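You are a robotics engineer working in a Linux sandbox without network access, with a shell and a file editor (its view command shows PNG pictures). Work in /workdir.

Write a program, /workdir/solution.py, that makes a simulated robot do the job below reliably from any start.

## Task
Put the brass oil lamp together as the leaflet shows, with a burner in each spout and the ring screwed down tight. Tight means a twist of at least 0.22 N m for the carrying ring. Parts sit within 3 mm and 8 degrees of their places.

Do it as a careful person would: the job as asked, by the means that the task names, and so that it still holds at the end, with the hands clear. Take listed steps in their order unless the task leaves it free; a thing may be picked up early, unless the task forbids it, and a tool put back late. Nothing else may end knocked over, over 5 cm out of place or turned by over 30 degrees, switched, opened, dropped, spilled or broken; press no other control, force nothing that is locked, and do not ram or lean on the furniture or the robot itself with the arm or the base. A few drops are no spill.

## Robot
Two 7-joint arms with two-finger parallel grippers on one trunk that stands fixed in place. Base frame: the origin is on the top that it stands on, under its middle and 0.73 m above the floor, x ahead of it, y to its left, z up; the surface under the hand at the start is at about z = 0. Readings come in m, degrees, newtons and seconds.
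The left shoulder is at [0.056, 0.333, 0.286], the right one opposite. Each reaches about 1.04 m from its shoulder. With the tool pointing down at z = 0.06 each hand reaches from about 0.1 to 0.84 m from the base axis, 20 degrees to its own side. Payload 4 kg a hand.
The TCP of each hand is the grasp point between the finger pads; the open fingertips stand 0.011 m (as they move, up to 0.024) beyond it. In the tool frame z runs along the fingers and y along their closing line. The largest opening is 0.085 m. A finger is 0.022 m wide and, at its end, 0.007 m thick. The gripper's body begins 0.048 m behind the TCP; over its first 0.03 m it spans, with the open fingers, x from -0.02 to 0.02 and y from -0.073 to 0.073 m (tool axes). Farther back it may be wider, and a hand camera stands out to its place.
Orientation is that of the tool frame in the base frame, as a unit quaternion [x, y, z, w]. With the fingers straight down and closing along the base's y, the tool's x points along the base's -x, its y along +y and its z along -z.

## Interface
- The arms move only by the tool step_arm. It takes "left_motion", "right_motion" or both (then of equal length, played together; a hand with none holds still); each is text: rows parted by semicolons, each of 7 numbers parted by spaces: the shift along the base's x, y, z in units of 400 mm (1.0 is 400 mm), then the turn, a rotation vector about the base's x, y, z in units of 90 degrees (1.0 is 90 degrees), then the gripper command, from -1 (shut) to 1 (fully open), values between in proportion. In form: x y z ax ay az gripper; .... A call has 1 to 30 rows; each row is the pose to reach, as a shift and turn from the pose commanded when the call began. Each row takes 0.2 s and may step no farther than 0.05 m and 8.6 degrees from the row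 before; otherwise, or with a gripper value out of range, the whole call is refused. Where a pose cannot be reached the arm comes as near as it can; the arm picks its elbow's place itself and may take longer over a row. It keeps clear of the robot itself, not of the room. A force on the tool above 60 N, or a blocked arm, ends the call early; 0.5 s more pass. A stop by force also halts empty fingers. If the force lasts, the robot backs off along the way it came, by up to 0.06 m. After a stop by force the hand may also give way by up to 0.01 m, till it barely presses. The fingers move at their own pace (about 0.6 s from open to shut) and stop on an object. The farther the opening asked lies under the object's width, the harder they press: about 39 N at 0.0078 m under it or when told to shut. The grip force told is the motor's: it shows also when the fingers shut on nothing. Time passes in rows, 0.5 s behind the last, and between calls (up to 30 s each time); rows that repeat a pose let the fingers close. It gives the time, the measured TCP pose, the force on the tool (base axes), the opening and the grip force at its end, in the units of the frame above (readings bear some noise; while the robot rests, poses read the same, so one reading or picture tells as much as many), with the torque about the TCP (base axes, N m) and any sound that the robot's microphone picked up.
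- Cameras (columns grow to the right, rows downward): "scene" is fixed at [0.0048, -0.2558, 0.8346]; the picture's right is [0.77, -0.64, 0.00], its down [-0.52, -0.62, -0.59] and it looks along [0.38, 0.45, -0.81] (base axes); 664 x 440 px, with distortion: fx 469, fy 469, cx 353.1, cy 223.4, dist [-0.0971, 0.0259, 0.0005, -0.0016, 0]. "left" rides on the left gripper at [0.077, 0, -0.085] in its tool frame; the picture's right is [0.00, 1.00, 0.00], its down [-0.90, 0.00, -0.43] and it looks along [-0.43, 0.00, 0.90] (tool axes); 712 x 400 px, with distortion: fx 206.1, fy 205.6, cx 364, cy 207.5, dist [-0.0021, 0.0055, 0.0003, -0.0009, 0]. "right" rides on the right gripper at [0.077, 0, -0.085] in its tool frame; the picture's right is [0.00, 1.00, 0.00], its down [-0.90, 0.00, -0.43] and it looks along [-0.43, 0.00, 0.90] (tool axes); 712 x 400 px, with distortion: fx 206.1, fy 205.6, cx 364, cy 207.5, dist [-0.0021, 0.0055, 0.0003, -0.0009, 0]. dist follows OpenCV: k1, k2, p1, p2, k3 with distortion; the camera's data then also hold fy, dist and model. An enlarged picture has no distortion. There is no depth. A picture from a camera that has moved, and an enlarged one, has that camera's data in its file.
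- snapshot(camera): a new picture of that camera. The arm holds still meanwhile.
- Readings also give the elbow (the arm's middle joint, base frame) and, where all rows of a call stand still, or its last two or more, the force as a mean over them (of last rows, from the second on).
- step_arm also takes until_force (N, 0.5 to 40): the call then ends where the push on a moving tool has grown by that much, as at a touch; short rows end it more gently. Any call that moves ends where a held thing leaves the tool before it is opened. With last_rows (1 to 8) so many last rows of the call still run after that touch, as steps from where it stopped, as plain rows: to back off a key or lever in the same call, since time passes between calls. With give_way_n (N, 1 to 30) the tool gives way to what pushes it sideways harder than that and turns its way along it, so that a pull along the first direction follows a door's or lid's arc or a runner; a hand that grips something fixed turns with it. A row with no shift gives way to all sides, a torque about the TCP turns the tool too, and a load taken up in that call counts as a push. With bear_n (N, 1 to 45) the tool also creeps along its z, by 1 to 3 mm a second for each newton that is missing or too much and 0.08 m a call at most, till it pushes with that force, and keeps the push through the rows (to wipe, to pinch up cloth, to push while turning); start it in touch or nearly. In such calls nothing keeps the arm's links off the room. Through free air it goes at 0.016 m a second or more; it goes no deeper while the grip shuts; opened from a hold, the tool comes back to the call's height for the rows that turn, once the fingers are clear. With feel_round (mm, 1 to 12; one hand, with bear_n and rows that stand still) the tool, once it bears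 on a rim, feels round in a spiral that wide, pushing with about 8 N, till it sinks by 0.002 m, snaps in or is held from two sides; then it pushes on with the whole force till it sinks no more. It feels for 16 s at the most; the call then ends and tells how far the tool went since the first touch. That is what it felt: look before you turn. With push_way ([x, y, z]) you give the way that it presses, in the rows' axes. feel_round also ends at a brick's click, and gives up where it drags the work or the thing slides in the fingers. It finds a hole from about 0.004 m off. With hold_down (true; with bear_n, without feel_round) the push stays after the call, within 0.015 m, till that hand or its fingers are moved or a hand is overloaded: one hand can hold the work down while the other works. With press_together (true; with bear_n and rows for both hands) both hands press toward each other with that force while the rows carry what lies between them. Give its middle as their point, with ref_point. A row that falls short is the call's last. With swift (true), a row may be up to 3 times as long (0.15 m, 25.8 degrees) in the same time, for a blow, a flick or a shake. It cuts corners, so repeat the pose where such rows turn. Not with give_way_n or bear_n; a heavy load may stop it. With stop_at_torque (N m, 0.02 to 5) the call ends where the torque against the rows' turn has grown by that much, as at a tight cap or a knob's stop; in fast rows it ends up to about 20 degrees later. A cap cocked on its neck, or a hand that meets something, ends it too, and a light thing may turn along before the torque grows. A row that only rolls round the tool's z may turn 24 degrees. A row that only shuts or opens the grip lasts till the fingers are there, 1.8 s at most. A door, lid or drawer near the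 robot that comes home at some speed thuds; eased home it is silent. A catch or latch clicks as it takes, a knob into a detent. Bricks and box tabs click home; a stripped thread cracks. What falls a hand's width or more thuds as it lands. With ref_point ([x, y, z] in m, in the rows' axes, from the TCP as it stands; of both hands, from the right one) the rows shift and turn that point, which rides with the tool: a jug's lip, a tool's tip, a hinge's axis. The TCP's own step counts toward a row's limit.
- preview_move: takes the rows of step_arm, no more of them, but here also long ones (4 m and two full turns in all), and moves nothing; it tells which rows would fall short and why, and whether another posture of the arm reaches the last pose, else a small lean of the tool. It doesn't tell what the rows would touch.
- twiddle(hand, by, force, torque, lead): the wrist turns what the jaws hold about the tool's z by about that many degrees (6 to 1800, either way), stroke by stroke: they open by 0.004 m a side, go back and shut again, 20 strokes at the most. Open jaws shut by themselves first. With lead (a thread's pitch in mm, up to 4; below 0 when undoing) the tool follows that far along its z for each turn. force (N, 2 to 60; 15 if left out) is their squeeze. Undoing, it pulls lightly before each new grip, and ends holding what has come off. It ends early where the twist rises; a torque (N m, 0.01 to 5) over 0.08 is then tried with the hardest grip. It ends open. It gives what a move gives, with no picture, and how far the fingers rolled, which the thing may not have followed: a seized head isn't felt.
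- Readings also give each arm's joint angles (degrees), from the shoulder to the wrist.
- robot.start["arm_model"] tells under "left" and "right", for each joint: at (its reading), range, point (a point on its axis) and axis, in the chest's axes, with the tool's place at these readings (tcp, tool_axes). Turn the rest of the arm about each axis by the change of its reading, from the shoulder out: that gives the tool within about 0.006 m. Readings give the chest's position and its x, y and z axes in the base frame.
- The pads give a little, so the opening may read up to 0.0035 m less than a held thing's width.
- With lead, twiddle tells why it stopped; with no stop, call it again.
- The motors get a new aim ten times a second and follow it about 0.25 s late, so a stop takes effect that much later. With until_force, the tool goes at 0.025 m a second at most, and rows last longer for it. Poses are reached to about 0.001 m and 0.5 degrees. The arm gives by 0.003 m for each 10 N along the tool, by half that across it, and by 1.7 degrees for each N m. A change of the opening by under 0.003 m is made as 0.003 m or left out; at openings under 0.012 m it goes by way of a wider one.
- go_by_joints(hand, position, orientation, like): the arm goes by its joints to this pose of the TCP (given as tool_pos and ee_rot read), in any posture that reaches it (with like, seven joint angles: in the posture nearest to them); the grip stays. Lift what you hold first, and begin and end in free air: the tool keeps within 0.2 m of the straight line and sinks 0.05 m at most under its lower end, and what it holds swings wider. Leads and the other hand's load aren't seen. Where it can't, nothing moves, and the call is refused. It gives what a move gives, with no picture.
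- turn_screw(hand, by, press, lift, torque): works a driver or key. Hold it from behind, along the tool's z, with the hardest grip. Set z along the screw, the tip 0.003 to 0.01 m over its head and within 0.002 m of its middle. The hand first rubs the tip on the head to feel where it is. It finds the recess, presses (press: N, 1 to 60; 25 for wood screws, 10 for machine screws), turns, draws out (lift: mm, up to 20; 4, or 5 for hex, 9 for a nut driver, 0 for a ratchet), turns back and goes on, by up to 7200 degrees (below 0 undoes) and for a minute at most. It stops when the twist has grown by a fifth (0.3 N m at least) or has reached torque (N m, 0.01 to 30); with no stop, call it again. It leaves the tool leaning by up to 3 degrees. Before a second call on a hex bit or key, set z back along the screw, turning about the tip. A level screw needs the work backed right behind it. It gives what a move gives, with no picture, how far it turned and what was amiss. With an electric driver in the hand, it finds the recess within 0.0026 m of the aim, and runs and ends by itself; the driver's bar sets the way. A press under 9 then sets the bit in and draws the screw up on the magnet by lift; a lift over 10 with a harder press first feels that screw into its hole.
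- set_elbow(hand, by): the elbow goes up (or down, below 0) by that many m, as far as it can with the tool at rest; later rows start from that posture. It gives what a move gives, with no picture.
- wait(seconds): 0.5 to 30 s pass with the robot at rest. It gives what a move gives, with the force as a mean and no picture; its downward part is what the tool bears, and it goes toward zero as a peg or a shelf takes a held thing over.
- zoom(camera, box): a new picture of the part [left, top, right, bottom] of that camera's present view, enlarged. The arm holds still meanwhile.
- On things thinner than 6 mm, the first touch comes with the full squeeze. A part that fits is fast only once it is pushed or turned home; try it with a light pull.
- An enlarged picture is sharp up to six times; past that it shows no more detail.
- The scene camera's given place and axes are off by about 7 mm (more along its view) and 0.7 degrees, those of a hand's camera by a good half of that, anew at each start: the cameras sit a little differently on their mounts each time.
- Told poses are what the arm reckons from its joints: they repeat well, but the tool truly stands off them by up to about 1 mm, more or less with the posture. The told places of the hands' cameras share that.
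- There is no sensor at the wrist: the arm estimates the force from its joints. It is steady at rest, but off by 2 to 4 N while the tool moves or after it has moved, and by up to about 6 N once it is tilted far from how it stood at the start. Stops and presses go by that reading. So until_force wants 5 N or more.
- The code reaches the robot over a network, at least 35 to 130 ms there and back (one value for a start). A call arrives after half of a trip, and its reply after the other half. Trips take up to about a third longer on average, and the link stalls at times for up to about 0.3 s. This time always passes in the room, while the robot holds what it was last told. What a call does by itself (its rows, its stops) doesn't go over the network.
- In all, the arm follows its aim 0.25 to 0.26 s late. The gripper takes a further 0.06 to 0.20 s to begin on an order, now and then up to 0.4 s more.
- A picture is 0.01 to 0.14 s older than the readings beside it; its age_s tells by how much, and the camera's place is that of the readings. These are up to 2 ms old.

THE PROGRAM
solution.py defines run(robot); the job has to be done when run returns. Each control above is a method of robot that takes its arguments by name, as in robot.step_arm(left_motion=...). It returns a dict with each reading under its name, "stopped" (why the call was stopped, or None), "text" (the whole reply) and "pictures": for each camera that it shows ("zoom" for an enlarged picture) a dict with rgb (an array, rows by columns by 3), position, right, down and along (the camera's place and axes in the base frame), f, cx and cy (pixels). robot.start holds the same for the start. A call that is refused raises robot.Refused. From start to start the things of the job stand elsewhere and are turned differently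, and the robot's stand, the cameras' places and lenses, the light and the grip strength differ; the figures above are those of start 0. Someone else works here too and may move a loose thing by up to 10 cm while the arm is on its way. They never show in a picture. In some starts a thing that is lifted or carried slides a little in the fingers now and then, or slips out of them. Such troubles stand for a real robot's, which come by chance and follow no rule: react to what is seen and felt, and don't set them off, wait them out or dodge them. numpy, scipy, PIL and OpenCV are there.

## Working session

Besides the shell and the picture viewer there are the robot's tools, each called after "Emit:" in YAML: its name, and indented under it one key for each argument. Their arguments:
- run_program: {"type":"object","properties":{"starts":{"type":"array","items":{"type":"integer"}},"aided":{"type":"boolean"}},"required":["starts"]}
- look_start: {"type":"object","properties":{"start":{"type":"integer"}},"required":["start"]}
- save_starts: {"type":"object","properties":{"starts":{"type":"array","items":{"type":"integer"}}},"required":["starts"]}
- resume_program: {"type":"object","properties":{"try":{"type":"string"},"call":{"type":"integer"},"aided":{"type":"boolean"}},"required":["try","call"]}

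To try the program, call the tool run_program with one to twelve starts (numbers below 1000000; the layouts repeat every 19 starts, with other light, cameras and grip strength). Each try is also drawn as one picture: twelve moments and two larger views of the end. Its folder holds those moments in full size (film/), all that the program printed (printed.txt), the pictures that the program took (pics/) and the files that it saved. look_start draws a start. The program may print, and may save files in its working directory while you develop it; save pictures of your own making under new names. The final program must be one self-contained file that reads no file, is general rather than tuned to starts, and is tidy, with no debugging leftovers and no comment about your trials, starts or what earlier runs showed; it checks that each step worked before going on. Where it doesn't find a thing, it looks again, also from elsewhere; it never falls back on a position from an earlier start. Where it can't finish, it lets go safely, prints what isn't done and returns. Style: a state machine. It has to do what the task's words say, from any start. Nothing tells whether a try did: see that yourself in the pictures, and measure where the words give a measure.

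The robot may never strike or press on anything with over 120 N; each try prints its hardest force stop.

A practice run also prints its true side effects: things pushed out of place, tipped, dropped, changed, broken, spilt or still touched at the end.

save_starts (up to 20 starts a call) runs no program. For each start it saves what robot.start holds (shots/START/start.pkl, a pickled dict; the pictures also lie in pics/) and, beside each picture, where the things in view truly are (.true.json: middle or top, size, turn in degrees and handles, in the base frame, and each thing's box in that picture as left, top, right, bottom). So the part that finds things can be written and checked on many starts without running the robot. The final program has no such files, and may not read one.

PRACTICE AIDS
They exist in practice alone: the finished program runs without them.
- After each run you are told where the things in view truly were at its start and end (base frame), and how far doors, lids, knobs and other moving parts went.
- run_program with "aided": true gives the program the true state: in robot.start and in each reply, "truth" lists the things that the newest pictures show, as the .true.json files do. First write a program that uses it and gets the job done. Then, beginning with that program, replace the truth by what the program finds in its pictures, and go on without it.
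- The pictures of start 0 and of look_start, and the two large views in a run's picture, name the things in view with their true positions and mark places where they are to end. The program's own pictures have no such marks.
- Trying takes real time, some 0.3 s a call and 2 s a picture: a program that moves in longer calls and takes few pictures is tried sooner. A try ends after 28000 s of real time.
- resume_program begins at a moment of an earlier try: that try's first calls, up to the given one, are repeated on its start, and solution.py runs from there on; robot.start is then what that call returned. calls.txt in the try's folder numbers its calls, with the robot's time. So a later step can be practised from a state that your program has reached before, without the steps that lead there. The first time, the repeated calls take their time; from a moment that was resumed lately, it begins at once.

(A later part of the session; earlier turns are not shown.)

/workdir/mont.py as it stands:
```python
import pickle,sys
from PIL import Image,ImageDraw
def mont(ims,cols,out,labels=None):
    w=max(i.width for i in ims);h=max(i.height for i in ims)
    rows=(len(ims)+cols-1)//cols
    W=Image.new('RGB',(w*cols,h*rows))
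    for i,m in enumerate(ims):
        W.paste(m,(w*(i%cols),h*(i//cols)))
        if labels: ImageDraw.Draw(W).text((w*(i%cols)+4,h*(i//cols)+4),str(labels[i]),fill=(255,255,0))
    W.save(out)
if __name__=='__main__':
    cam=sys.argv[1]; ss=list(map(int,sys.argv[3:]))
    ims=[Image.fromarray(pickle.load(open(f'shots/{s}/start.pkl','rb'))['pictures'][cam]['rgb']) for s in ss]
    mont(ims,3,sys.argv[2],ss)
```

```bash
cd /workdir; cat src/m5_grips.py src/m6_cell.py
```

```text
# ---------------------------------------------------------------- choosing a grip

PLAY = 7 * MM
RELEASE = 5 * MM
STAND_OFF = 0.07


@dataclass
class Hold:
    """A stretch of a part that the pads can squeeze (mm): its ends, the closing direction and the width.

    With straight, the fingers have to come along the part's axis.
    """
    start: tuple
    end: tuple
    across: tuple
    width: float
    cost: float = 0.0
    straight: bool = False

    def grips(self, tilt, flip, depth, side):
        """Tool poses in the part's frame, with the stretch's middle that deep between the pads and that far aside."""
        across = unit(np.array(self.across, float))
        down = np.array([1.0, 0.0, 0.0]) if across[2] else -UP
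        frame = pose(np.add(self.start, self.end) * MM / 2, np.c_[np.cross(across, down), across, down])
        grips = frame @ turns("y", tilt) @ turns("z", 180 * flip)
        grips[:, :3, 3] += side[:, None] * grips[:, :3, 0] + (depth[:, None] - fingertip(self.width * MM)) * grips[:, :3, 2]
        return grips

    def covered(self, grips):
        """Share of the stretch that lies well between the pads."""
        points = (np.linspace(self.start, self.end, 9) * MM - grips[:, None, :3, 3]) @ grips[:, :3, :3]
        depth = fingertip(self.width * MM) - points[..., 2]
        return ramp(np.minimum(np.minimum(depth, 0.037 - depth), 0.011 - np.abs(points[..., 0])), 0, 3 * MM).mean(1)


HOLDS = {
    FONT: [Hold((0, 0, 14), (0, 0, 31), (1, 1, 0), 52)],
    BURNER: [Hold((0, 0, 15), (0, 0, 26), (0, 1, 0), 16), Hold((0, 0, 17), (0, 0, 17), (0, 0, 1), 34, 3)],
    DOME: [Hold((0, 0, 20), (0, 0, 33), (0, 1, 0), 24), Hold((-6, 0, 20), (6, 0, 20), (0, 0, 1), 40, 3)],
    SHADE: [Hold((0, 0, 4), (0, 0, 24), (0, 1, 0), 26), Hold((63.6, 0, 27), (63.6, 0, 43), (1, 0, 0), 2, 2),
            Hold((0, -8, 12), (0, 8, 12), (0, 0, 1), 24, 3)],
    RING: [Hold((0, -4, 42), (0, 4, 42), (1, 0, 0), 43), Hold((0, -4, 31.5), (0, 4, 31.5), (0, 0, 1), 63, 3),
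           Hold((0, 0, 6), (0, 0, 19), (1, 0, 0), 19, 3), Hold((0, 0, 46), (0, 0, 63), (0, 1, 0), 8, 3)],
}
SCREW_HOLD = Hold((0, 0, 46), (0, 0, 63), (0, 1, 0), 8, straight=True)


def spins(angles, folds):
    """Turns about z by the nearest angles at which a thing with so many folds repeats."""
    return turns("z", np.round(angles * folds / 360) * 360 / folds if folds else angles)


@dataclass
class Seat:
    """Where a part is to go.  entry: how far above that it first meets its guide.

    folds: at how many turns about the vertical it may sit (0: at any).
    """
    pose: np.ndarray
    entry: float = 0.0
    folds: int = 0

    def spun(self, angles):
        return pose(self.pose[:3, 3]) @ spins(angles, self.folds) @ pose(axes=self.pose[:3, :3])


@dataclass
class Plan:
    """How to move a part: by which hand and hold, the tool's pose on the part, and the part's pose at its seat."""
    cost: float
    hand: str
    hold: Hold
    grip: np.ndarray
    seat: Seat


def wary_balls(width, rough):
    """The gripper, swollen the more the farther from its tips.  With rough, only its outermost corners."""
    width = min(width, WIDEST)
    balls = gripper_balls(width).copy()
    balls[:, 3] += 0.05 * (fingertip(width) - balls[:, 2])
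    if not rough:
        return balls
    ways = unit(np.array([(x, y, z) for x in (-1, 1) for y in (-1, 1) for z in (-1, 0.5, 1.2, 5)]))
    tips = (balls[:, 3] < 2 * MM) & (np.abs(balls[:, 0]) > 9 * MM)
    return balls[np.union1d((ways @ balls[:, :3].T + balls[:, 3]).argmax(1), np.flatnonzero(tips))]


def gap(tools, width, bodies, rough=False):
    """How near the gripper comes to anything at this opening."""
    return clearance(tools, wary_balls(width, rough), bodies, 6 * MM)


def gap_at_seat(tools, width, entry, bodies):
    """The same on the way down to a seat and, opened, on the way back."""
    return np.min([gap(tools @ pose((0, 0, -back)), width + 2 * RELEASE, bodies) for back in (0, 0.025, 0.06)]
                  + [gap(pose(UP * rise) @ tools, width, bodies) for rise in np.arange(0, entry + 0.03, 0.022)], axis=0)


def gap_cost(gaps):
    return 5 * ramp(gaps, 5 * MM, 0) ** 2 + 30 * np.sqrt(np.maximum(1 - gaps / MM, 0))


class GripSearch:
    """Random search for a grip by one hold that suits both the part's present place and its seat.

    A candidate is a row of tilt, flip, depth, side, the spin at the part and the spin at the seat.
    """

    def __init__(self, part, hold, seat, others, hand_costs):
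        self.part, self.hold, self.seat, self.hand_costs = part, hold, seat, hand_costs
        self.others = [body for body in others if body is not part]

    def poses(self, rows):
        """The grips before and after their spin, and the part at its seat."""
        bare = self.hold.grips(*rows[:, :4].T)
        return bare, spins(rows[:, 4], self.part.model.folds) @ bare, self.seat.spun(rows[:, 5])

    def gaps(self, picks, places, rough):
        """How near the gripper comes to anything, at the part and at the seat."""
        width = self.hold.width * MM
        at_part = [gap(picks, width + 2 * PLAY, self.others, rough), gap(picks, width, self.others, rough),
                   gap(picks, width + 2 * RELEASE, [self.part], rough)]
        if rough:
            return np.array([np.min(at_part, axis=0), gap(places, width, self.others, rough)])
        at_part += [gap(picks @ pose((0, 0, -back)), width + 2 * PLAY, [*self.others, self.part]) for back in (0.025, 0.06)]
        return np.array([np.min(at_part, axis=0), gap_at_seat(places, width, self.seat.entry, self.others)])

    def costs(self, rows, rough):
        """Cost of each candidate for each hand."""
        bare, grips, seats = self.poses(rows)
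        ends = np.array([self.part.pose @ grips, seats @ grips])
        leans, covered = np.degrees(np.arccos(np.clip(-ends[:, :, 2, 2], -1, 1))), self.hold.covered(bare)
        gaps = self.gaps(*ends, rough)
        costs = (self.hold.cost + 8 * (1 - covered) ** 2 + 60 * ramp(covered, 0.33, 0) + (rows[:, 3] / 0.011) ** 2
                 + 1.5 * ramp(-ends[1, :, 2, 0], 0.3, 0.9) + (np.square(leans / 60) + 30 * ramp(leans, 72, 100)).sum(0)
                 + gap_cost(gaps).sum(0))
        if rough:
            return costs[None]
        return np.array([costs + self.hand_costs[hand] + np.minimum(strain_along(hand, ends[:, :, None]).min(-1), 30).sum(0)
                         + 8 * ramp(-np.sign(SHOULDERS[hand][1]) * ends[:, :, 1, 3], 0.1, 0.35).sum(0) for hand in HANDS])

    def evolve(self, rows, keeps, rough, rng):
        """Keeps the best of several kinds and varies them, a few times over; gives rows and costs, the best first."""
        steps = [0, 0, 3 * MM, 0, 25, 50] if self.hold.straight else [10, 0, 3 * MM, 3 * MM, 25, 50]
        costs = self.costs(rows, rough).min(0)
        for keep, spread in zip(keeps, np.geomspace(1, 0.3, len(keeps))):
            kinds = np.c_[rows[:, 0] // 45, rows[:, 1], rows[:, 4:] % 360 // 90]
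            order = varied_best(-costs, kinds, 4)[:keep]
            young = np.repeat(rows[order], 6, axis=0)
            young += rng.normal(size=young.shape) * (rng.random(young.shape) < 0.5) * spread * steps
            rows, costs = np.concatenate([rows[order], young]), np.r_[costs[order], self.costs(young, rough).min(0)]
        order = varied_best(-costs, np.c_[rows[:, 1], rows[:, [0, 4, 5]] % 360 // (15, 45, 45)], 4)
        return rows[order], costs[order]

    def best(self, limit, rng):
        """The best plan, if it costs less than the limit."""
        rows = rng.uniform([-180, 0, 0, -0.01, 0, 0], [180, 2, 0.02, 0.01, 360, 360], (4000, 6))
        rows[:, 1] //= 1
        rows[:, [0, 3]] *= not self.hold.straight
        rows, costs = self.evolve(rows, (200, 200, 200, 200, 200), True, rng)
        if costs[0] > limit + 3:
            return None
        rows, costs = self.evolve(rows[:200], (24, 18, 12, 8, 5), False, rng)
        _, (grip,), (seat,) = self.poses(rows[:1])
        hand = HANDS[self.costs(rows[:1], False).argmin()]
        log("   grip", self.part.model.name, self.hold.width, "cost %.1f" % costs[0], hand, "gap", self.gaps((self.part.pose @ grip)[None], (seat @ grip)[None], False).ravel() * 1e3, np.round(rows[0] * [1, 1, 1e3, 1e3, 1, 1]), "cover %.2f" % self.hold.covered(self.poses(rows[:1])[0])[0])
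        return Plan(costs[0], hand, self.hold, grip, Seat(seat, self.seat.entry, self.seat.folds)) if costs[0] < limit else None


def plan_move(part, holds, seats, others, hand_costs, limit, rng):
    """A cheap way to bring the part to one of the seats, or None if all cost more than the limit."""
    best = None
    for hold in holds:
        for seat in seats:
            if best is None or best.cost > hold.cost + 9:
                best = GripSearch(part, hold, seat, others, hand_costs).best(best.cost if best else limit, rng) or best
    return best


def best_seat(arm, seats, others, wrist=None):
    """The seat and spin that suit the part as it is held, the strain of each posture there, and the cost.

    wrist: the angle that the last joint should be near.
    """
    options = []
    for rank, seat in enumerate(seats):
        poses = seat.spun(np.arange(0, 360, 360 / (seat.folds or 48)))
        tools = poses @ inverse(arm.held.pose)
        strain = strain_along(arm.hand, np.stack([pose(UP * (seat.entry + 0.03)) @ tools, tools], 1))
        joints = postures(arm.hand, tools)[0]
        if wrist is not None:
            strain = strain + np.abs(joints[..., 6] * JOINT_SIGNS[arm.hand][6] - wrist) / 15
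        costs = (strain + np.abs(joints - arm.reading("joint angles"))[..., 3:].sum(-1) / 250).min(1)
        costs += gap_cost(gap_at_seat(tools, max(arm.held_width, 0), seat.entry, others))
        k = costs.argmin()
        options.append((Seat(poses[k], seat.entry, seat.folds), strain[k], costs[k] + 0.4 * rank))
    return min(options, key=lambda option: option[2], default=(None, None, np.inf))


# ---------------------------------------------------------------- the work place

LEAFLET_ORDER = [FONT, BURNER, BURNER, BURNER, BURNER, DOME, SHADE, RING]
SEARCH_ORDER = [FONT, SHADE, DOME, RING, BURNER]
STATIONS = np.array([(0.33, 0.33), (0.39, 0.11)])
SIGHTING = leeway((3, 3, 1.5), (0.5, 0.5, 5))
SWIVEL = leeway((0.3, 0.3, 0.05), (0.3, 0.3, 5))
SEAT_SLACK = leeway((1, 1, 1), (0.3, 0.3, 8))


class Cell:
    """The robot, and all that is known to stand on the table."""

    def __init__(self, robot):
        self.robot, self.readings = robot, dict(robot.start)
        self.arms = {hand: Arm(self, hand) for hand in HANDS}
        self.active = None
        self.rng = np.random.default_rng(0)
        self.surveys = 0
        self.furniture = []
        self.foot = None
        self.mounted = []
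        self.loose = []

    def call(self, name, **arguments):
        self.readings.update(getattr(self.robot, name)(**arguments))
        return self.readings

    def lamp(self):
        return [self.foot, *self.mounted] if self.foot else []

    def on_lamp(self, model):
        return [body for body in self.mounted if body.model is model]

    def unmounted(self):
        return [model for k, model in enumerate(LEAFLET_ORDER) if LEAFLET_ORDER[:k].count(model) >= len(self.on_lamp(model))]

    def in_line(self, shade, degrees):
        return abs((yaw_of(shade.pose) - yaw_of(self.mounted[0].pose) + 45) % 90 - 45) < degrees

    def height_over_seat(self, part):
        return (part.pose - self.foot.pose)[2, 3] - STACK[part.model][0]

    def things(self, *without):
        return [body for body in (*self.furniture, *self.lamp(), *self.loose) if body not in without]

    def obstacles(self, *without):
        return [MAST, *PEDESTALS, *([] if self.furniture else [ANYTHING]), *self.things(*without)]

    def round_the_lamp(self):
        """The room where the lamp might stand if someone has pushed it."""
        top = 0.276 if self.on_lamp(RING) else 0.236 if self.on_lamp(SHADE) else 0.226
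        return [Body(ROOM, pose((*self.foot.pose[:2, 3], top)))] if self.foot else []

    def seats(self, model):
        """The free places on the lamp for such a part."""
        height, entry = STACK[model]
        if model is BURNER:
            spouts = [self.mounted[0].pose @ quarter @ pose((SPOUT_REACH, 0, height)) for quarter in QUARTERS]
            return [Seat(spout, entry) for spout in spouts
                    if all(apart(spout, burner.pose)[0] > 0.02 for burner in self.on_lamp(BURNER))]
        axes = self.mounted[0].pose[:3, :3] if model is SHADE else None
        return [Seat(pose(self.foot.pose[:3, 3] + UP * height, axes), entry, 4 if model is SHADE else 0)]

    def free_spots(self, part):
        """Places on the bare table with room around them, the handiest first."""
        spots = np.array([(x, y, 0.01) for x in np.arange(0.16, 0.5, 0.02) for y in np.arange(-0.56, 0.57, 0.02)])
        room = np.min([body.distance(spots) for body in self.obstacles(part)], axis=0) - part.model.radius
        reach = np.min([np.abs(np.linalg.norm((spots - shoulder)[:, :2], axis=1) - 0.37) for shoulder in SHOULDERS.values()], axis=0)
        scores = np.minimum(room, 0.06) - 0.3 * reach - 0.03 * np.linalg.norm(spots - part.middle, axis=1)
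        order = varied_best(scores, (spots / 0.15).round(), 0.03)
        return [spots[k] * (1, 1, 0) for k in order if room[k] > 0.015][:4]

    # ---- sharing the table between the arms

    def park(self, arm):
        arm.travel(shifted(pointing(180 + 45 * arm.side), (0.3, 0.62 * arm.side, 0.38)))

    def park_both(self):
        for arm in self.arms.values():
            arm.rise(0.38)
        for arm in sorted(self.arms.values(), key=lambda arm: -abs(arm.tool[1, 3])):
            self.park(arm)
        self.active = None

    def use(self, hand):
        """One arm works at a time; the other waits beside the table."""
        arm = self.arms[hand]
        if self.active not in (None, arm):
            self.park(self.active)
        self.active = arm
        return arm

    def use_for(self, body):
        """The arm on the body's side; in the middle, the one that is at work."""
        side = body.middle[1] + (0.07 * self.active.side if self.active else 0)
        return self.use("left" if side > 0 else "right")

    # ---- keeping track of things

    def check_surroundings(self, view, spot):
        for body in self.lamp()[:2] + [body for body in self.loose if np.linalg.norm((body.middle - spot)[:2]) < 0.2]:
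            if is_missing(view, body, self.things(body)):
                raise Trouble(f"the {body.model.name} has been moved")

    def refit(self, body, views, slack, frame=None):
        """How the body has to be moved to match the views, of which the last is new."""
        others = self.things(body)
        seen, agrees = fit_pose(views[-1:], body, 3 * MM, np.minimum(slack, leeway(2, 3)), others, frame)
        if agrees < LOST:
            log("   lost", body.model.name, agrees)
            raise Trouble(f"the {body.model.name} is not where it was")
        new, both = fit_pose(views, seen, 2 * MM, slack, others, frame)
        log("   refit", body.model.name, "%.2f %.2f" % (agrees, both), (new.middle - body.middle) * 1e3, "%.1f deg" % apart(new.pose, body.pose)[1])
        return new.pose @ inverse(body.pose)

    def follow_part(self, part, views):
        change = self.refit(part, views, LOOSE)
        if not part.model.folds:
            axes = least_turn(part.pose[:3, 2], change[:3, :3] @ part.pose[:3, 2])
            change = pose(carry(change, part.middle), axes) @ pose(-part.middle)
        part.pose = change @ part.pose

    def follow_lamp(self, body, views, spot, slack=SIGHTING):
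        """Shifts and turns the lamp so that this body of it matches the views best at the spot; gives that change."""
        change = self.refit(body, views, slack, pose(spot))
        change = pose(carry(change, spot)) @ turn("z", yaw_of(change) * bool(body.model.folds)) @ pose(-spot)
        log("      lamp", (carry(change, spot) - spot) * 1e3, "%.1f deg" % yaw_of(change))
        for moved in self.lamp():
            moved.pose = change @ moved.pose
        return change

    def close_views(self, arm, body, count, earlier=()):
        views = list(earlier)
        for _ in range(count):
            views.append(arm.look_anew(body, views))
        return views

    def inspect(self, part):
        """Measures a loose part closely from several sides, and gives the views."""
        arm, views = self.use_for(part), []
        others = self.things(part)
        for count, enough in ((2, SURE), (1, FAIR)):
            views = self.close_views(arm, part, count, views)
            fits = [fit_pose(views, part, 4 * MM, others=others)]
            if fits[0][1] < SURE:
                brass = [body for body in others if body.model.stuff == "brass"]
                fits.append(best_match(part.model, Evidence(views, "brass", brass), others, self.rng, around(part, 0.05)))
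            body, agrees = max(fits, key=lambda fit: fit[1])
            log("inspect", part.model.name, [round(f[1], 2) for f in fits], body and (body.middle * 1e3), body and round(tilt_of(body.pose), 1))
            if agrees > 0.45:
                part.pose = body.pose
            if agrees > enough:
                return views
        self.loose.remove(part)
        raise Trouble(f"the {part.model.name} is not where it was")

    def calibrate(self, arm):
        """Looks at the foot from all round, which tells how the hand's camera sits."""
        views = self.close_views(arm, self.foot, 6)
        for view in views:
            view.doubt = 0.2 * MM
        foot, agrees = fit_pose(views, self.foot, 12 * MM, ON_TABLE, self.mounted, sway=leeway(6, 0.5))
        log("calibrate", arm.hand, fmt(views[0].mount), foot.pose[:3, 3] * 1e3, agrees)
        if agrees < SURE:
            raise Trouble("the foot is not where it was")
        arm.mount, arm.calibrated, self.foot.pose = views[0].mount, True, foot.pose

    def find_foot(self, views):
        if self.foot:
            foot, agrees = fit_pose(views, self.foot, 3 * MM, others=self.mounted)
            if agrees > FAIR:
                return
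        foot = find(FOOT, views, [], self.rng)
        if foot is None:
            raise Trouble("the foot is not to be seen")
        for body in self.mounted:
            body.pose = shifted(body.pose, (foot.pose - self.foot.pose)[:3, 3])
        self.foot = foot

    def find_furniture(self, views):
        if self.furniture and all(fit_pose(views, body, 3 * MM, others=self.things(body))[1] > 0.5 for body in self.furniture):
            return
        found = []
        for model in (LEAFLET, BURNER_BOARD, PEGGED_BOARD):
            body = find(model, views, found + (self.lamp() if model is LEAFLET else []), self.rng)
            if body is None:
                raise Trouble(f"the {model.name} is not to be seen")
            found.append(body)
        facing = [board.pose @ turn("z", 0 if board.pose[:3, 0] @ found[0].pose[:3, 0] > 0 else 180) for board in found[1:]]
        facing.sort(key=lambda frame: frame[:3, 3] @ found[0].pose[:3, 1])
        self.furniture = [found[0], Body(BURNER_BOARD, facing[0]), Body(PEGGED_BOARD, facing[1])]

    def find_loose(self, views):
        """Keeps the loose parts that are still in place and searches for the rest."""
        fits = [fit_pose(views, body, 2 * MM, leeway(2, 3), self.things(body)) for body in self.loose]
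        self.loose = [body for body, (_, agrees) in zip(self.loose, fits) if agrees > 0.7]
        held = [arm.held for arm in self.arms.values() if arm.held]
        for model in SEARCH_ORDER:
            for _ in range(self.unmounted().count(model) - sum(body.model is model for body in self.loose + held)):
                body = find(model, views, [self.furniture[0], *self.lamp(), *self.loose], self.rng)
                log("found", model.name, body and (body.middle * 1e3), body and round(tilt_of(body.pose)))
                self.loose += [body] if body else []

    def read_lamp(self, arm):
        """Sees which parts sit on the foot, in the leaflet's order."""
        before, views = self.mounted, self.close_views(arm, self.foot, 3)
        self.follow_lamp(self.foot, views, self.foot.middle)
        self.mounted = []
        for model in dict.fromkeys(LEAFLET_ORDER):
            known = [body for body in before if body.model is model]
            for seat in self.seats(model):
                others = self.lamp() + [body for body in before if body.model is not model and body.model in self.unmounted()]
                spins = np.arange(0, 360 / model.folds, 12) if model.folds else [0]
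                rises = (0, 4 * MM) if model is RING else [0]
                guesses = [Body(model, shifted(seat.pose, UP * rise) @ turn("z", spin)) for rise in rises for spin in spins]
                body, agrees = best_fit(views, (known if model.folds else []) + guesses, 4 * MM, SEAT_SLACK, others, enough=0.75)
                log("   on lamp?", model.name, "%.2f" % agrees, body.pose[:3, 3] * 1e3, "%.0f" % yaw_of(body.pose))
                if agrees > (LOST if any(apart(body.pose, old.pose)[0] < 0.02 for old in known) else FAIR):
                    self.mounted.append(body)
            if model is not BURNER and not self.on_lamp(model):
                break
        for shade in self.on_lamp(SHADE):
            if not self.on_lamp(RING) and not self.in_line(shade, 4):
                self.mounted.remove(shade)
                self.loose.append(shade)

    def survey(self, lamp_changed):
        """Looks over the whole table with both hands, each time from somewhat other places."""
        stations = STATIONS + self.rng.uniform(-1, 1, STATIONS.shape) * min(0.03 * self.surveys, 0.07)
        self.surveys += 1
        views = []
        for arm in sorted(self.arms.values(), key=lambda arm: arm is not self.active):
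            self.use(arm.hand).rise()
            own = []
            for x, y in stations:
                arm.travel(shifted(pointing(180), (x, y * arm.side, HIGH)))
                own.append(arm.panorama())
            views += own
            self.find_foot(views)
            if not arm.calibrated:
                self.calibrate(arm)
                for view in own:
                    view.remount(arm.mount)
        self.find_furniture(views)
        if lamp_changed:
            self.read_lamp(self.active)
        self.find_loose(views)
```

```bash
cd /workdir; cat src/m7_job.py src/m9_dev.py src/main_dev.py; cat dev.py ed.py lg
```

```text
# ---------------------------------------------------------------- the job

TOUCH = 7.0
HOVER = 0.025
MOST_TROUBLES = 6
FIRM, SLIPPED = leeway((0.6, 0.8, 0.6), (0.4, 1.0, 0.4)), leeway((3, 0.8, 3), (1, 8, 1))
RING_OPENING = 0.056
MOST_TURNS = 8
TWIST = 0.34


class State(Enum):
    CLEAR, SURVEY, CHOOSE, PLAN, PICK, AIM, INSERT, RELEASE, TAKE_RING, SCREW, TIGHTEN, CHECK, RECOVER, SET_DOWN, GIVE_UP, DONE = range(16)


class Job:
    """The state machine.  Each state is the method of its name, which gives the next state or raises Trouble."""

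    def __init__(self, robot):
        self.cell = Cell(robot)
        self.arm = self.part = self.move = None
        self.views = []
        self.onto_lamp = self.lamp_touched = self.tight = False
        self.troubles, self.tries = [], 0
        self.ring_axis, self.ring_turned, self.idle_twists = None, 0.0, []

    def run(self, state=State.CLEAR):
        while state is not State.DONE:
            TAG[0] = state.name; log("==", state.name); checkpoint(self, state)
            try:
                state = getattr(self, state.name.lower())()
            except (Trouble, self.cell.robot.Refused) as trouble:
                log("TROUBLE", trouble)
                self.troubles.append(f"{state.name.lower()}: {trouble}")
                state = State.RECOVER if len(self.troubles) < MOST_TROUBLES else State.GIVE_UP
                if STOP: return

    @property
    def holding(self):
        return self.arm is not None and self.arm.held is not None

    @property
    def screwing(self):
        return self.onto_lamp and self.part.model is RING

    # ---- finding the next part and a way to move it

    def clear(self):
        self.cell.park_both()
        return State.SURVEY

    def survey(self):
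        self.cell.survey(self.lamp_touched)
        return State.AIM if self.holding else State.CHOOSE

    def choose(self):
        """Takes the leaflet's next step; of the burners, the one that lies most awkwardly."""
        if not self.cell.unmounted():
            return State.CHECK if self.tight else State.TAKE_RING
        model = self.cell.unmounted()[0]
        parts = [body for body in self.cell.loose if body.model is model]
        if not parts:
            raise Trouble(f"no {model.name} is to be seen")
        self.part = max(parts, key=lambda body: tilt_of(body.pose) + 60 * len(self.troubles) * self.cell.rng.random())
        self.views = self.cell.inspect(self.part)
        return State.PLAN

    def table_seats(self, upright):
        """Free places on the table for the part, standing or lying as it lay."""
        part = self.part
        lying = np.eye(4) if upright else shifted(part.pose, -np.r_[part.middle[:2], part.lowest])
        return [Seat(shifted(lying, spot)) for spot in self.cell.free_spots(part)]

    def plan(self):
        """Straight onto the lamp if one grip serves; otherwise to a free spot first, upright if possible."""
        cell, part = self.cell, self.part
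        hand_costs = {hand: 0 if arm is cell.active else 1.5 for hand, arm in cell.arms.items()}
        ways = [([SCREW_HOLD] if part.model is RING else HOLDS[part.model], cell.seats(part.model)),
                (HOLDS[part.model], self.table_seats(True)), (HOLDS[part.model], self.table_seats(False))]
        self.move, limit = None, 24
        for k, (holds, seats) in enumerate(ways):
            move = plan_move(part, holds, seats, cell.obstacles(), hand_costs, limit - 8 * bool(self.move), cell.rng)
            if move:
                self.move, self.onto_lamp, limit = move, k == 0, move.cost
                if limit < 13:
                    break
        if self.move is None:
            raise Trouble(f"no way to grip the {part.model.name}")
        log("plan", part.model.name, self.onto_lamp, self.move.hand, "%.1f" % self.move.cost, self.move.seat.pose[:3, 3] * 1e3, round(tilt_of(self.move.seat.pose)))
        return State.PICK

    # ---- moving it

    def pick(self):
        cell, part, hold = self.cell, self.part, self.move.hold
        arm = self.arm = cell.use(self.move.hand)
        arm.set_opening(hold.width * MM + 2 * PLAY)

        def behind(distance):
            return part.pose @ self.move.grip @ pose((0, 0, -distance))

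        planned = Body(part.model, part.pose)
        arm.travel(behind(STAND_OFF), strain_along(arm.hand, np.array([behind(STAND_OFF), behind(0)])))
        for nearer in (0.03, 0.012):
            self.views.append(arm.look(part.middle, part.model.radius + 0.008))
            cell.follow_part(part, self.views)
            if misfit(part, planned) > 3 * MM:
                return State.PLAN
            arm.move(behind(nearer))
        stopped = arm.follow([*line(arm.tool, behind(0), 2.5 * MM), behind(0)], until_force=TOUCH)
        log("   at grip", fmt(inverse(behind(0)) @ arm.tool), arm.reading("contact_force"))
        if not stopped:
            arm.set_opening(0)
        log("   shut", arm.width, arm.reading("gripper_force"), arm.reading("contact_force"), fmt(inverse(behind(0)) @ arm.tool))
        if stopped or not -5 * MM < arm.width - hold.width * MM < 4 * MM:
            raise Trouble(f"the fingers did not get round the {part.model.name}")
        cell.loose.remove(part)
        arm.held, arm.held_width, self.tries = Body(part.model, inverse(self.move.grip)), arm.width, 0
        start = arm.tool
        arm.follow([shifted(start, UP * rise * MM) for rise in (2, 5, 10, 18, 30, 45, 55, 60, 60, 60)])
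        return State.AIM if self.see_load() else State.SET_DOWN

    def see_load(self):
        """Measures how the part sits between the fingers; tells whether it could be made out."""
        arm, rng = self.arm, self.cell.rng
        load, tool = arm.load, arm.tool
        view = arm.look(load.middle, load.model.radius + 0.008, 0.01 * MM)
        view.blockers.pop()
        pinch = tool @ pose((0, 0, 0.012))
        seen, agrees = fit_pose([view], load, 2 * MM, FIRM, frame=pinch)
        if agrees < 0.75:
            slips = [pose(rng.normal(size=3) * (4 * MM, 0, 4 * MM) * spread) @ turn("y", rng.normal() * 15 * spread)
                     for spread in np.linspace(0, 1.5, 30)]
            guesses = [Body(load.model, pinch @ slip @ inverse(pinch) @ load.pose) for slip in slips]
            slid, better = best_fit([view], guesses, 3 * MM, SLIPPED, frame=pinch)
            log("   slip?", "%.2f %.2f" % (agrees, better))
            if better > agrees + 0.12:
                seen, agrees = slid, better
        log("   in hand", load.model.name, "%.2f" % agrees, fmt(inverse(pinch) @ seen.pose @ inverse(load.pose) @ pinch), arm.width)
        if agrees > 0.5:
            arm.held.pose = inverse(tool) @ seen.pose
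        return agrees > 0.5

    def tool_above_seat(self, height):
        return shifted(self.move.seat.pose @ inverse(self.arm.held.pose), UP * height)

    def height(self):
        """How high the held part is above its seat."""
        return self.arm.load.pose[2, 3] - self.move.seat.pose[2, 3]

    def sighting_poses(self, hover, feature):
        """Poses beside the hover pose from which the camera sees the feature past the load, in the order to visit."""
        arm, spot = self.arm, feature.mean(0)
        offsets = np.array([(x, y, z) for x in np.linspace(-0.1, 0.1, 9) for y in np.linspace(-0.1, 0.1, 9) for z in (0, 0.03)])
        stands = np.array([shifted(hover, offset) for offset in offsets])
        ways = unit((stands @ LENS)[:, :3, 3] - spot)
        costs = (10 * np.array([1 - arm.share_seen(stand, feature) for stand in stands]) + 20 * np.linalg.norm(offsets, axis=1)
                 + np.minimum(strain_along(arm.hand, stands[:, None]).min(1), 30) - 2 * np.linalg.norm(ways[:, :2], axis=1))
        balls, obstacles, chosen = arm.balls(), arm.obstacles(), [hover]
        least = min(clearance(hover[None], balls, obstacles)[0] - 2 * MM, 0.012)
        for _ in range(2):
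            k = next(k for k in np.argsort(costs) if clearance(line(chosen[0], stands[k], 0.01), balls, obstacles).min() > least)
            chosen.insert(0, stands[k])
            costs += 6 * ramp(ways @ ways[k], 0.75, 1)
        return chosen

    def aim(self):
        """Carries the part above its seat, and measures the lamp and the part from there."""
        cell, arm = self.cell, self.cell.use(self.arm.hand)
        self.tries += 1
        seats = cell.seats(self.part.model) if self.onto_lamp else self.table_seats(tilt_of(self.move.seat.pose) < 0.01)
        seat, wanted, cost = best_seat(arm, seats, cell.obstacles(), -130 if self.screwing else None)
        log("   seat cost %.1f" % cost, seat.pose[:3, 3] * 1e3)
        if cost > 22 or self.tries > 3 or (self.onto_lamp and self.part.model is not cell.unmounted()[0]):
            return State.SET_DOWN
        self.move.seat = seat
        hover = self.tool_above_seat(seat.entry + HOVER)
        if self.onto_lamp:
            target, views = cell.mounted[0] if self.part.model is BURNER else cell.foot, []
            mouth = seat.pose[:3, 3] + UP * seat.entry
            feature = carry(target.pose, target.model.sparse)
            feature = feature[np.linalg.norm(feature - mouth, axis=1) < 0.018]
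            for stand in self.sighting_poses(hover, mouth + (feature - mouth) * 1.5 + UP * 2 * MM):
                arm.move(stand) if views else arm.travel(stand, wanted)
                views.append(arm.look(mouth - UP * 0.02, 0.06))
            seat.pose = cell.follow_lamp(target, views, mouth) @ seat.pose
        else:
            arm.travel(hover, wanted)
        if not self.see_load():
            return State.SET_DOWN
        length, angle = apart(hover, self.tool_above_seat(seat.entry + HOVER))
        return State.INSERT if length < 8 * MM and angle < 6 else State.AIM

    def lower(self, height, step):
        """Goes straight down until the part is that high above its seat or touches."""
        if self.height() > height + MM:
            self.arm.slide(shifted(self.arm.tool, UP * (height - self.height())), step, until_force=TOUCH)
            log("   lower", "%.1f -> %.1f" % (height * 1e3, self.height() * 1e3), (self.arm.load.pose - self.move.seat.pose)[:2, 3] * 1e3, self.arm.reading("contact_force"), self.arm.reading("ft_torque"))

    def feel_way(self):
        self.arm.follow([self.arm.tool] * 2, bear_n=8, feel_round=4, push_way=[0, 0, -1])
        log("   felt", self.height() * 1e3, (self.arm.load.pose - self.move.seat.pose)[:2, 3] * 1e3, [l for l in self.cell.readings["text"].split("\n") if "went" in l or "feel" in l])

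    def insert(self):
        """Lowers the part to its seat; where it catches on the rod, it feels its way."""
        arm, model, entry = self.arm, self.part.model, self.move.seat.entry
        self.lamp_touched |= self.onto_lamp
        arm.home_in(self.tool_above_seat(entry + 4 * MM))
        if self.screwing:
            return self.start_thread()
        on_rod = self.onto_lamp and model is not BURNER
        for height, step in ((entry - 0.022, 2 * MM), (4 * MM, 4 * MM))[:2 * on_rod]:
            for _ in range(3):
                self.lower(height, step)
                if self.height() < height + 2.5 * MM:
                    break
                self.feel_way()
        self.lower(-5 * MM, 1.5 * MM)
        if self.height() > 3 * MM:
            raise Trouble(f"the {model.name} stuck above its seat")
        return State.RELEASE

    def let_go(self):
        arm = self.arm
        self.part.pose, arm.held = arm.load.pose, None
        arm.set_opening(arm.width + 2 * RELEASE)
        arm.back_out(0.06)

    def release(self):
        cell, arm, part = self.cell, self.arm, self.part
        self.let_go()
        part.pose = self.move.seat.pose
        if not self.onto_lamp:
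            cell.loose.append(part)
            return State.CHOOSE
        cell.mounted.append(part)
        view = arm.look(part.middle, max(part.model.radius + 0.008, 0.05))
        if part.model is BURNER:
            cell.follow_lamp(cell.mounted[0], [view], cell.mounted[0].middle, SWIVEL)
        seen, agrees = fit_pose([view], part, 3 * MM, SEAT_SLACK, cell.things(part))
        log("   seated", part.model.name, "%.2f" % agrees, (seen.pose - part.pose)[:3, 3] * 1e3, "%.1f deg" % apart(seen.pose, part.pose)[1])
        if agrees < 0.5 or apart(seen.pose, part.pose)[0] > 2.5 * MM:
            raise Trouble(f"the {part.model.name} does not sit right")
        part.pose = part.pose @ turn("z", yaw_of(inverse(part.pose) @ seen.pose) * bool(part.model.folds))
        return State.CHOOSE

    # ---- the ring

    def start_thread(self):
        """Sets the ring on the rod's thread.  From then on it counts as part of the lamp."""
        for _ in range(3):
            self.lower(-2 * MM, 1 * MM)
            if self.height() < 8 * MM:
                self.part.pose, self.arm.held = self.arm.load.pose, None
                self.cell.mounted.append(self.part)
                return self.begin_screwing()
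            self.feel_way()
        raise Trouble("the ring did not find the thread")

    def take_ring(self):
        """Grips the ring again where it sits on the rod."""
        (ring,) = self.cell.on_lamp(RING)
        arm = self.arm = self.cell.use_for(ring)
        arm.set_opening(RING_OPENING)
        grips = ring.pose @ SCREW_HOLD.grips(np.zeros(2), np.arange(2), np.full(2, 12 * MM), np.zeros(2))
        grip = grips[strain_along(arm.hand, grips[:, None]).min(1).argmin()]
        arm.travel(shifted(grip, UP * 0.05))
        view = arm.look(ring.middle, 0.05)
        grip = self.cell.follow_lamp(ring, [view], ring.middle, SEAT_SLACK) @ grip
        if arm.slide(grip, 3 * MM, until_force=TOUCH):
            raise Trouble("the fingers did not get round the ring")
        self.grip_ring()
        return self.begin_screwing()

    def begin_screwing(self):
        self.ring_axis, self.ring_turned, self.idle_twists = self.arm.tool[:2, 3], 0.0, []
        return State.SCREW

    def grip_ring(self):
        self.arm.set_opening(0)
        if abs(self.arm.width - SCREW_HOLD.width * MM) > 3 * MM:
            raise Trouble("the fingers did not get round the ring")

    def regrip_ring(self):
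        """Takes the ring anew, half a turn farther back."""
        arm, start = self.arm, self.arm.tool
        arm.set_opening(RING_OPENING)
        arm.follow([arm.tool @ turn("z", -angle) for angle in np.linspace(20, 180, 9)])
        arm.move(pose((*self.ring_axis, start[2, 3])) @ pointing(yaw_of(start)))
        self.grip_ring()

    def turn_ring(self, by, step, **guards):
        """Turns the ring clockwise while pressing on it, which keeps the foot from turning along."""
        arm, start, (ring,) = self.arm, self.arm.tool, self.cell.on_lamp(RING)
        angles = np.linspace(0, by, int(by / step) + 2)[1:]
        stopped = arm.follow([*pose(start[:3, 3]) @ turns("z", -angles) @ pose(axes=start[:3, :3])], **guards)
        turned = (yaw_of(start) - yaw_of(arm.tool) + 30) % 360 - 30
        self.ring_turned += turned
        ring.pose = shifted(ring.pose, UP * (arm.tool - start)[2, 3]) @ turn("z", -turned)
        log("   turned %.0f  total %.0f z %.1f wrist %.0f" % (turned, self.ring_turned, arm.tool[2, 3] * 1e3, arm.wrist), arm.reading("contact_force"), arm.reading("ft_torque"), arm.width)
        return stopped

    def screw(self):
        """One stroke."""
        arm = self.arm
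        if self.ring_turned > MOST_TURNS * 360:
            raise Trouble("the ring does not draw down")
        if arm.wrist > 30:
            self.regrip_ring()
        if self.turn_ring(np.clip(130 - arm.wrist, 30, 200), 7, bear_n=12, stop_at_torque=0.3):
            return State.TIGHTEN
        self.idle_twists.append(arm.reading("ft_torque")[2])
        return State.SCREW

    def tighten(self):
        """Goes on in small steps and reads the twist at rest after each."""
        arm, twists = self.arm, [0.0]
        if arm.wrist > 100:
            self.regrip_ring()
        idle = np.clip(np.median(self.idle_twists or [0]), -0.1, 0.15)
        arm.follow([arm.tool] * 8, bear_n=20)
        while len(twists) < 10 or (max(twists[-2:]) > 0.12 and len(twists) < 25):
            if self.turn_ring(3, 2):
                raise Trouble("the ring cannot be turned any farther")
            twists.append(arm.reading("ft_torque")[2] - idle)
            if min(twists[-2:]) > TWIST:
                arm.set_opening(RING_OPENING)
                arm.back_out(0.07)
                self.tight = True
                return State.CHECK
        return State.SCREW

    def check(self):
        cell = self.cell
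        cell.read_lamp(cell.active)
        if self.faults():
            raise Trouble("; ".join(self.faults()))
        cell.park_both()
        return State.DONE

    def faults(self):
        """What is not done, as far as is known."""
        cell = self.cell
        faults = [f"a {model.name} is not on the lamp" for model in cell.unmounted()]
        faults += ["the shade holder is not in line with the spouts" for shade in cell.on_lamp(SHADE) if not cell.in_line(shade, 7)]
        faults += ["the ring is not screwed down tight" for ring in cell.on_lamp(RING)
                   if not self.tight or cell.height_over_seat(ring) > 2.5 * MM]
        return faults

    # ---- when something went wrong

    def draw_back(self):
        """Takes the hand at work away from the table."""
        arm = self.cell.active
        if arm.held is None and arm.tool[2, 3] < 0.3:
            if arm.opening == 0:
                arm.set_opening(arm.width + 2 * RELEASE)
            arm.back_out(0.05)
        arm.rise()

    def put_down(self):
        """Lays the held part on the table again."""
        arm = self.cell.use(self.arm.hand)
        self.move.seat, wanted, _ = best_seat(arm, self.table_seats(False) + self.table_seats(True), self.cell.obstacles())
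        arm.travel(self.tool_above_seat(0.04), wanted)
        self.lower(-0.03, 2 * MM)
        self.let_go()

    def recover(self):
        if self.cell.active is None:
            return State.CLEAR
        self.draw_back()
        return State.SURVEY

    def set_down(self):
        self.put_down()
        raise Trouble(f"the {self.part.model.name} had to be put down")

    def give_up(self):
        steps = [self.draw_back] * bool(self.cell.active) + [self.put_down] * self.holding + [self.cell.park_both]
        for step in steps:
            with suppress(Trouble, self.cell.robot.Refused):
                step()
        print("Not done: " + "; ".join(self.faults() or ["the last check"]) + f". Last trouble, in {self.troubles[-1]}.")
        return State.DONE


import pickle, sys, time, traceback, glob, io, os
np.set_printoptions(precision=2, suppress=True, linewidth=200)
STOP = False
PICS, TAG, CELL, T0, CALLS, MARKS = [], [""], [], time.time(), [0], {}
def log(*a): print("%6.1f %4d %3d" % (CELL[0].readings["time_s"] if CELL else 0, time.time() - T0, CALLS[0]), *a, flush=True)
def fmt(T):
    s = step_of(T); return "%s mm %s deg" % (s[:3] * 1e3, np.degrees(s[3:]))
def record(arm, picture):
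    jpg = cv2.imencode(".jpg", picture["rgb"], [cv2.IMWRITE_JPEG_QUALITY, 96, cv2.IMWRITE_JPEG_SAMPLING_FACTOR, cv2.IMWRITE_JPEG_SAMPLING_FACTOR_444])[1]
    PICS.append(dict(picture, rgb=jpg, hand=arm.hand, tool=arm.tool, width=float(arm.reading("width")), truth=arm.cell.readings.get("truth"),
                     name=TAG[0], mount=arm.mount, cast=arm.cast, time=arm.cell.readings["time_s"], held=arm.held and (arm.held.model.name, arm.load.pose),
                     bodies=[(b.model.name, b.pose.copy()) for b in arm.cell.obstacles()]))
MODELS = {m.name: m for m in [*M.values(), BURNER_BOARD, PEGGED_BOARD, LEAFLET]}
class Saver(pickle.Pickler):
    def persistent_id(self, o):
        if isinstance(o, Model): return o.name
        if isinstance(o, View): return "view"
        if CELL and o is CELL[0].robot: return "robot"
        if CELL and o is CELL[0].readings: return "readings"
        if isinstance(o, type) and o.__name__ in ("Job", "Cell", "Arm", "Body", "Plan", "Seat", "Hold"): return "class " + o.__name__
class Loader(pickle.Unpickler):
    robot = None
    def persistent_load(self, k):
        if k.startswith("class "): return globals()[k[6:]]
        return {"view": None, "robot": self.robot, "readings": dict(self.robot.start) if self.robot else {}}.get(k, MODELS.get(k))
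def checkpoint(job, state):
    f = io.BytesIO(); Saver(f).dump(job)
    r = job.cell.readings
    MARKS[CALLS[0], state.name] = (f.getvalue(), r["time_s"], {k: v for k, v in r.items() if k not in ("pictures", "truth", "text")})
def restore(blob, robot=None):
    l = Loader(io.BytesIO(blob)); l.robot = robot; return l.load()
class Counted:
    def __init__(self, robot): self._r = robot; self.start = robot.start; self.Refused = robot.Refused
    def __getattr__(self, k):
        def call(**a):
            CALLS[0] += 1; return getattr(self._r, k)(**a)
        return call
def developed(work):
    def run(robot):
        sys.stdout = open("log.txt", "w", buffering=1)
        robot = Counted(robot); job, state = Job(robot), State.CLEAR
        try:
            if robot.start["time_s"] > 0:
                name, CALLS[0], state = open("/workdir/resume.txt").read().split(); CALLS[0] = int(CALLS[0])
                blob, t, r = pickle.load(open(f"/workdir/runs/{name}/marks.pkl", "rb"))[CALLS[0], state]
                job, state = restore(blob, robot), State[state]; job.views = []
                for k, v in Job(robot).__dict__.items(): job.__dict__.setdefault(k, v)
                job.cell.readings = {**r, **robot.start}; print("resumed", name, t, robot.start["time_s"])
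            CELL.append(job.cell); work(job, state)
            print("end t=%d mounted=%d tight=%s troubles=%s" % (job.cell.readings["time_s"], len(job.cell.mounted), job.tight, job.troubles), file=sys.__stdout__)
        except Exception: traceback.print_exc(file=sys.stdout); print("CRASH", traceback.format_exc()[-300:], file=sys.__stdout__)
        finally:
            pickle.dump(PICS, open("views.pkl", "wb")); pickle.dump(MARKS, open("marks.pkl", "wb"))
    return run

@developed
def run(job, state):
    job.run(state)
from lib import *
import pickle
from PIL import Image
from mont import mont
np.set_printoptions(precision=2,suppress=True,linewidth=170)
def load(run):
    V=pickle.load(open(f"runs/{run}/views.pkl","rb"))
    for v in V:
        if v["rgb"].ndim<3: v["rgb"]=cv2.imdecode(v["rgb"],1)
    return V
def draw(view,bodies,z=1,others=()):
    im=cv2.resize(view.rgb.astype('u1'),None,fx=z,fy=z,interpolation=cv2.INTER_CUBIC)
    for b in bodies:
        e=visible_edges(view,b,[o for o in [*bodies,*others] if o is not b])
        for p,o in zip(e[1],e[3]): cv2.circle(im,tuple(np.round(((p+0.5)*z-0.5)*16).astype(int)),12,(255,0,0) if o else (0,80,255),-1,cv2.LINE_AA,4)
    return Image.fromarray(im)
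NAMES={'lamp foot':'foot','lamp font':'font','wick burner':'burner','font dome':'dome','shade holder':'shade','carrying ring':'ring'}
def truth_of(v,key,near=None):
    c=[t for t in v['truth'] if NAMES.get(t['name'])==key]
    if near is not None: c.sort(key=lambda t:np.linalg.norm(np.array(t['centre'])-near))
    return c[0]
def guess(model,t,views,reach=4*MM,verbose=False):
    """pose from truth (centre,tilt) by trying tilt directions"""
    best=None
    for az in (range(0,360,20) if t['tilt']>3 else [0]):
      for spin in ([0] if model.folds==0 else range(0,360//model.folds,30) if t['tilt']>3 else [t['yaw']]):
        T=turn('z',az)@turn('y',t['tilt'])@turn('z',spin);T[:3,3]=np.array(t['centre'])-T[:3,:3]@model.middle
        b=Body(model,T);pts=carry(T,model.sparse);s=0
        for v in views:
            p=v.project(pts);ok=v.shows(p);p=p[ok].astype(int);s+=cv2.GaussianBlur(v.masks['brass'],(0,0),5)[p[:,1],p[:,0]].sum()
        best=(best or [])+[(s,b)]
    best.sort(key=lambda x:-x[0])
    r=[fit_pose(views,b,reach) for s,b in best[:4]]
    return max(r,key=lambda x:x[1])

def views_of(V,mounts=None,casts=None,doubt=0.2*MM):
    casts=casts or {}
    return [View(v,(mounts or {}).get(v['hand'],np.eye(4)),casts.get(v['hand'],(-0.12,0.12)),doubt) for v in V]
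def calibrated(V,M):
    mounts={};casts={}
    for h in HANDS:
        P=[v for v in V if v['hand']==h and v['name']=='pano'];C=[v for v in V if v['hand']==h and v['name']=='cal']
        if not C: continue
        casts[h]=table_hue((P or C)[0]['rgb']);t=truth_of(C[0],'foot')['centre']
        mounts[h]=fit_mount(views_of(C,None,casts),Body(M['foot'],pose((*t[:2],0))))[0]
    return mounts,casts

import lib
def sets(runs,key):
    """(views, body, others) for each closely viewed thing of this kind"""
    out=[]
    for run in runs:
        V=load(run)
        for tag in sorted({v['name'] for v in V if v['name'].endswith(M[key].name) and v['name'][0].isdigit()}):
            P=[v for v in V if v['name']==tag]
            vs=[]
            for v in P:
                w=View(v,v['mount'],v['cast'],0.4*MM);w.blockers=[Hand(v['tool'],v['width'])];vs.append(w)
            models={m.name:m for m in [*M.values(),BURNER_BOARD,PEGGED_BOARD,LEAFLET]}
            bodies=[Body(models[n],T) for n,T in V[-1]['bodies'] if n in models]
            aim=vs[-1].eye+unit(vs[-1].rays(vs[-1].size/2))*0.2
            b=min((b for b in bodies if b.model is M[key]),key=lambda b:sum(np.linalg.norm(w.project(b.middle)-w.size/2) for w in vs))
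            out.append([vs,b,[o for o in bodies if o is not b],run,truth_of(V[0],key,b.middle) if any(NAMES.get(t['name'])==key for t in V[0]['truth']) else None])
    return out
def crop(view,b,size=330,others=(),over=True):
    c=view.project(b.middle);r=b.model.radius*view.scale(b.middle)*1.15;z=size/(2*r)
    im=draw(view,[b] if over else [],z,others)
    x,y=(c+0.5)*z
    return im.crop((int(x-size/2),int(y-size/2),int(x+size/2),int(y+size/2)))
RUNS=['017_start0','017_start3','017_start4','017_start16']
def mark(run,call,state):
    blob,t,r=pickle.load(open(f'runs/{run}/marks.pkl','rb'))[call,state]
    j=restore(blob);j.cell.readings=r;j.views=[];return j
def view_of(v,doubt=0.2*MM):
    w=View(v,v['mount'],v['cast'],doubt);w.blockers=[Hand(v['tool'],v['width'])]
    if v['held']: w.blockers.append(Body(MODELS[v['held'][0]],v['held'][1]))
    return w
def bodies_of(v): return [Body(MODELS[n],T) for n,T in v['bodies'] if n in MODELS]
def sheet(ims,cols,path='/tmp/a.png'):
    ims=[np.array(i) for i in ims];h=max(i.shape[0] for i in ims);w=max(i.shape[1] for i in ims)
    out=np.zeros((h*(-(-len(ims)//cols)),w*cols,3),'u1')
    for k,i in enumerate(ims): out[k//cols*h:k//cols*h+i.shape[0],k%cols*w:k%cols*w+i.shape[1]]=i
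    Image.fromarray(out).save(path)
def sub(path, old, new, count=1):
    p='src/'+path if not path.startswith('src') else path
    import glob
    p=glob.glob(p+'*')[0]
    s=open(p).read()
    assert s.count(old)>=1, (p, old)
    assert count!=1 or s.count(old)==1, (p, 'many', old)
    open(p,'w').write(s.replace(old,new))
def between(path, first, last, new):
    """replaces from first up to (not including) last"""
    import glob
    p=glob.glob('src/'+path+'*')[0]; s=open(p).read()
    a=s.index(first); b=len(s) if last is None else s.index(last,a+1)
    open(p,'w').write(s[:a]+new+s[b:])
#!/bin/sh
# lg RUN [grep-v pattern]
d=$(ls -d runs/$1* | tail -1); grep -v -E "${2:-travel|== PLAN|at grip|stopped: touch|  grip }" $d/log.txt | sed 's/np.float64//g; s/  */ /g' | cut -c1-${W:-170}
```

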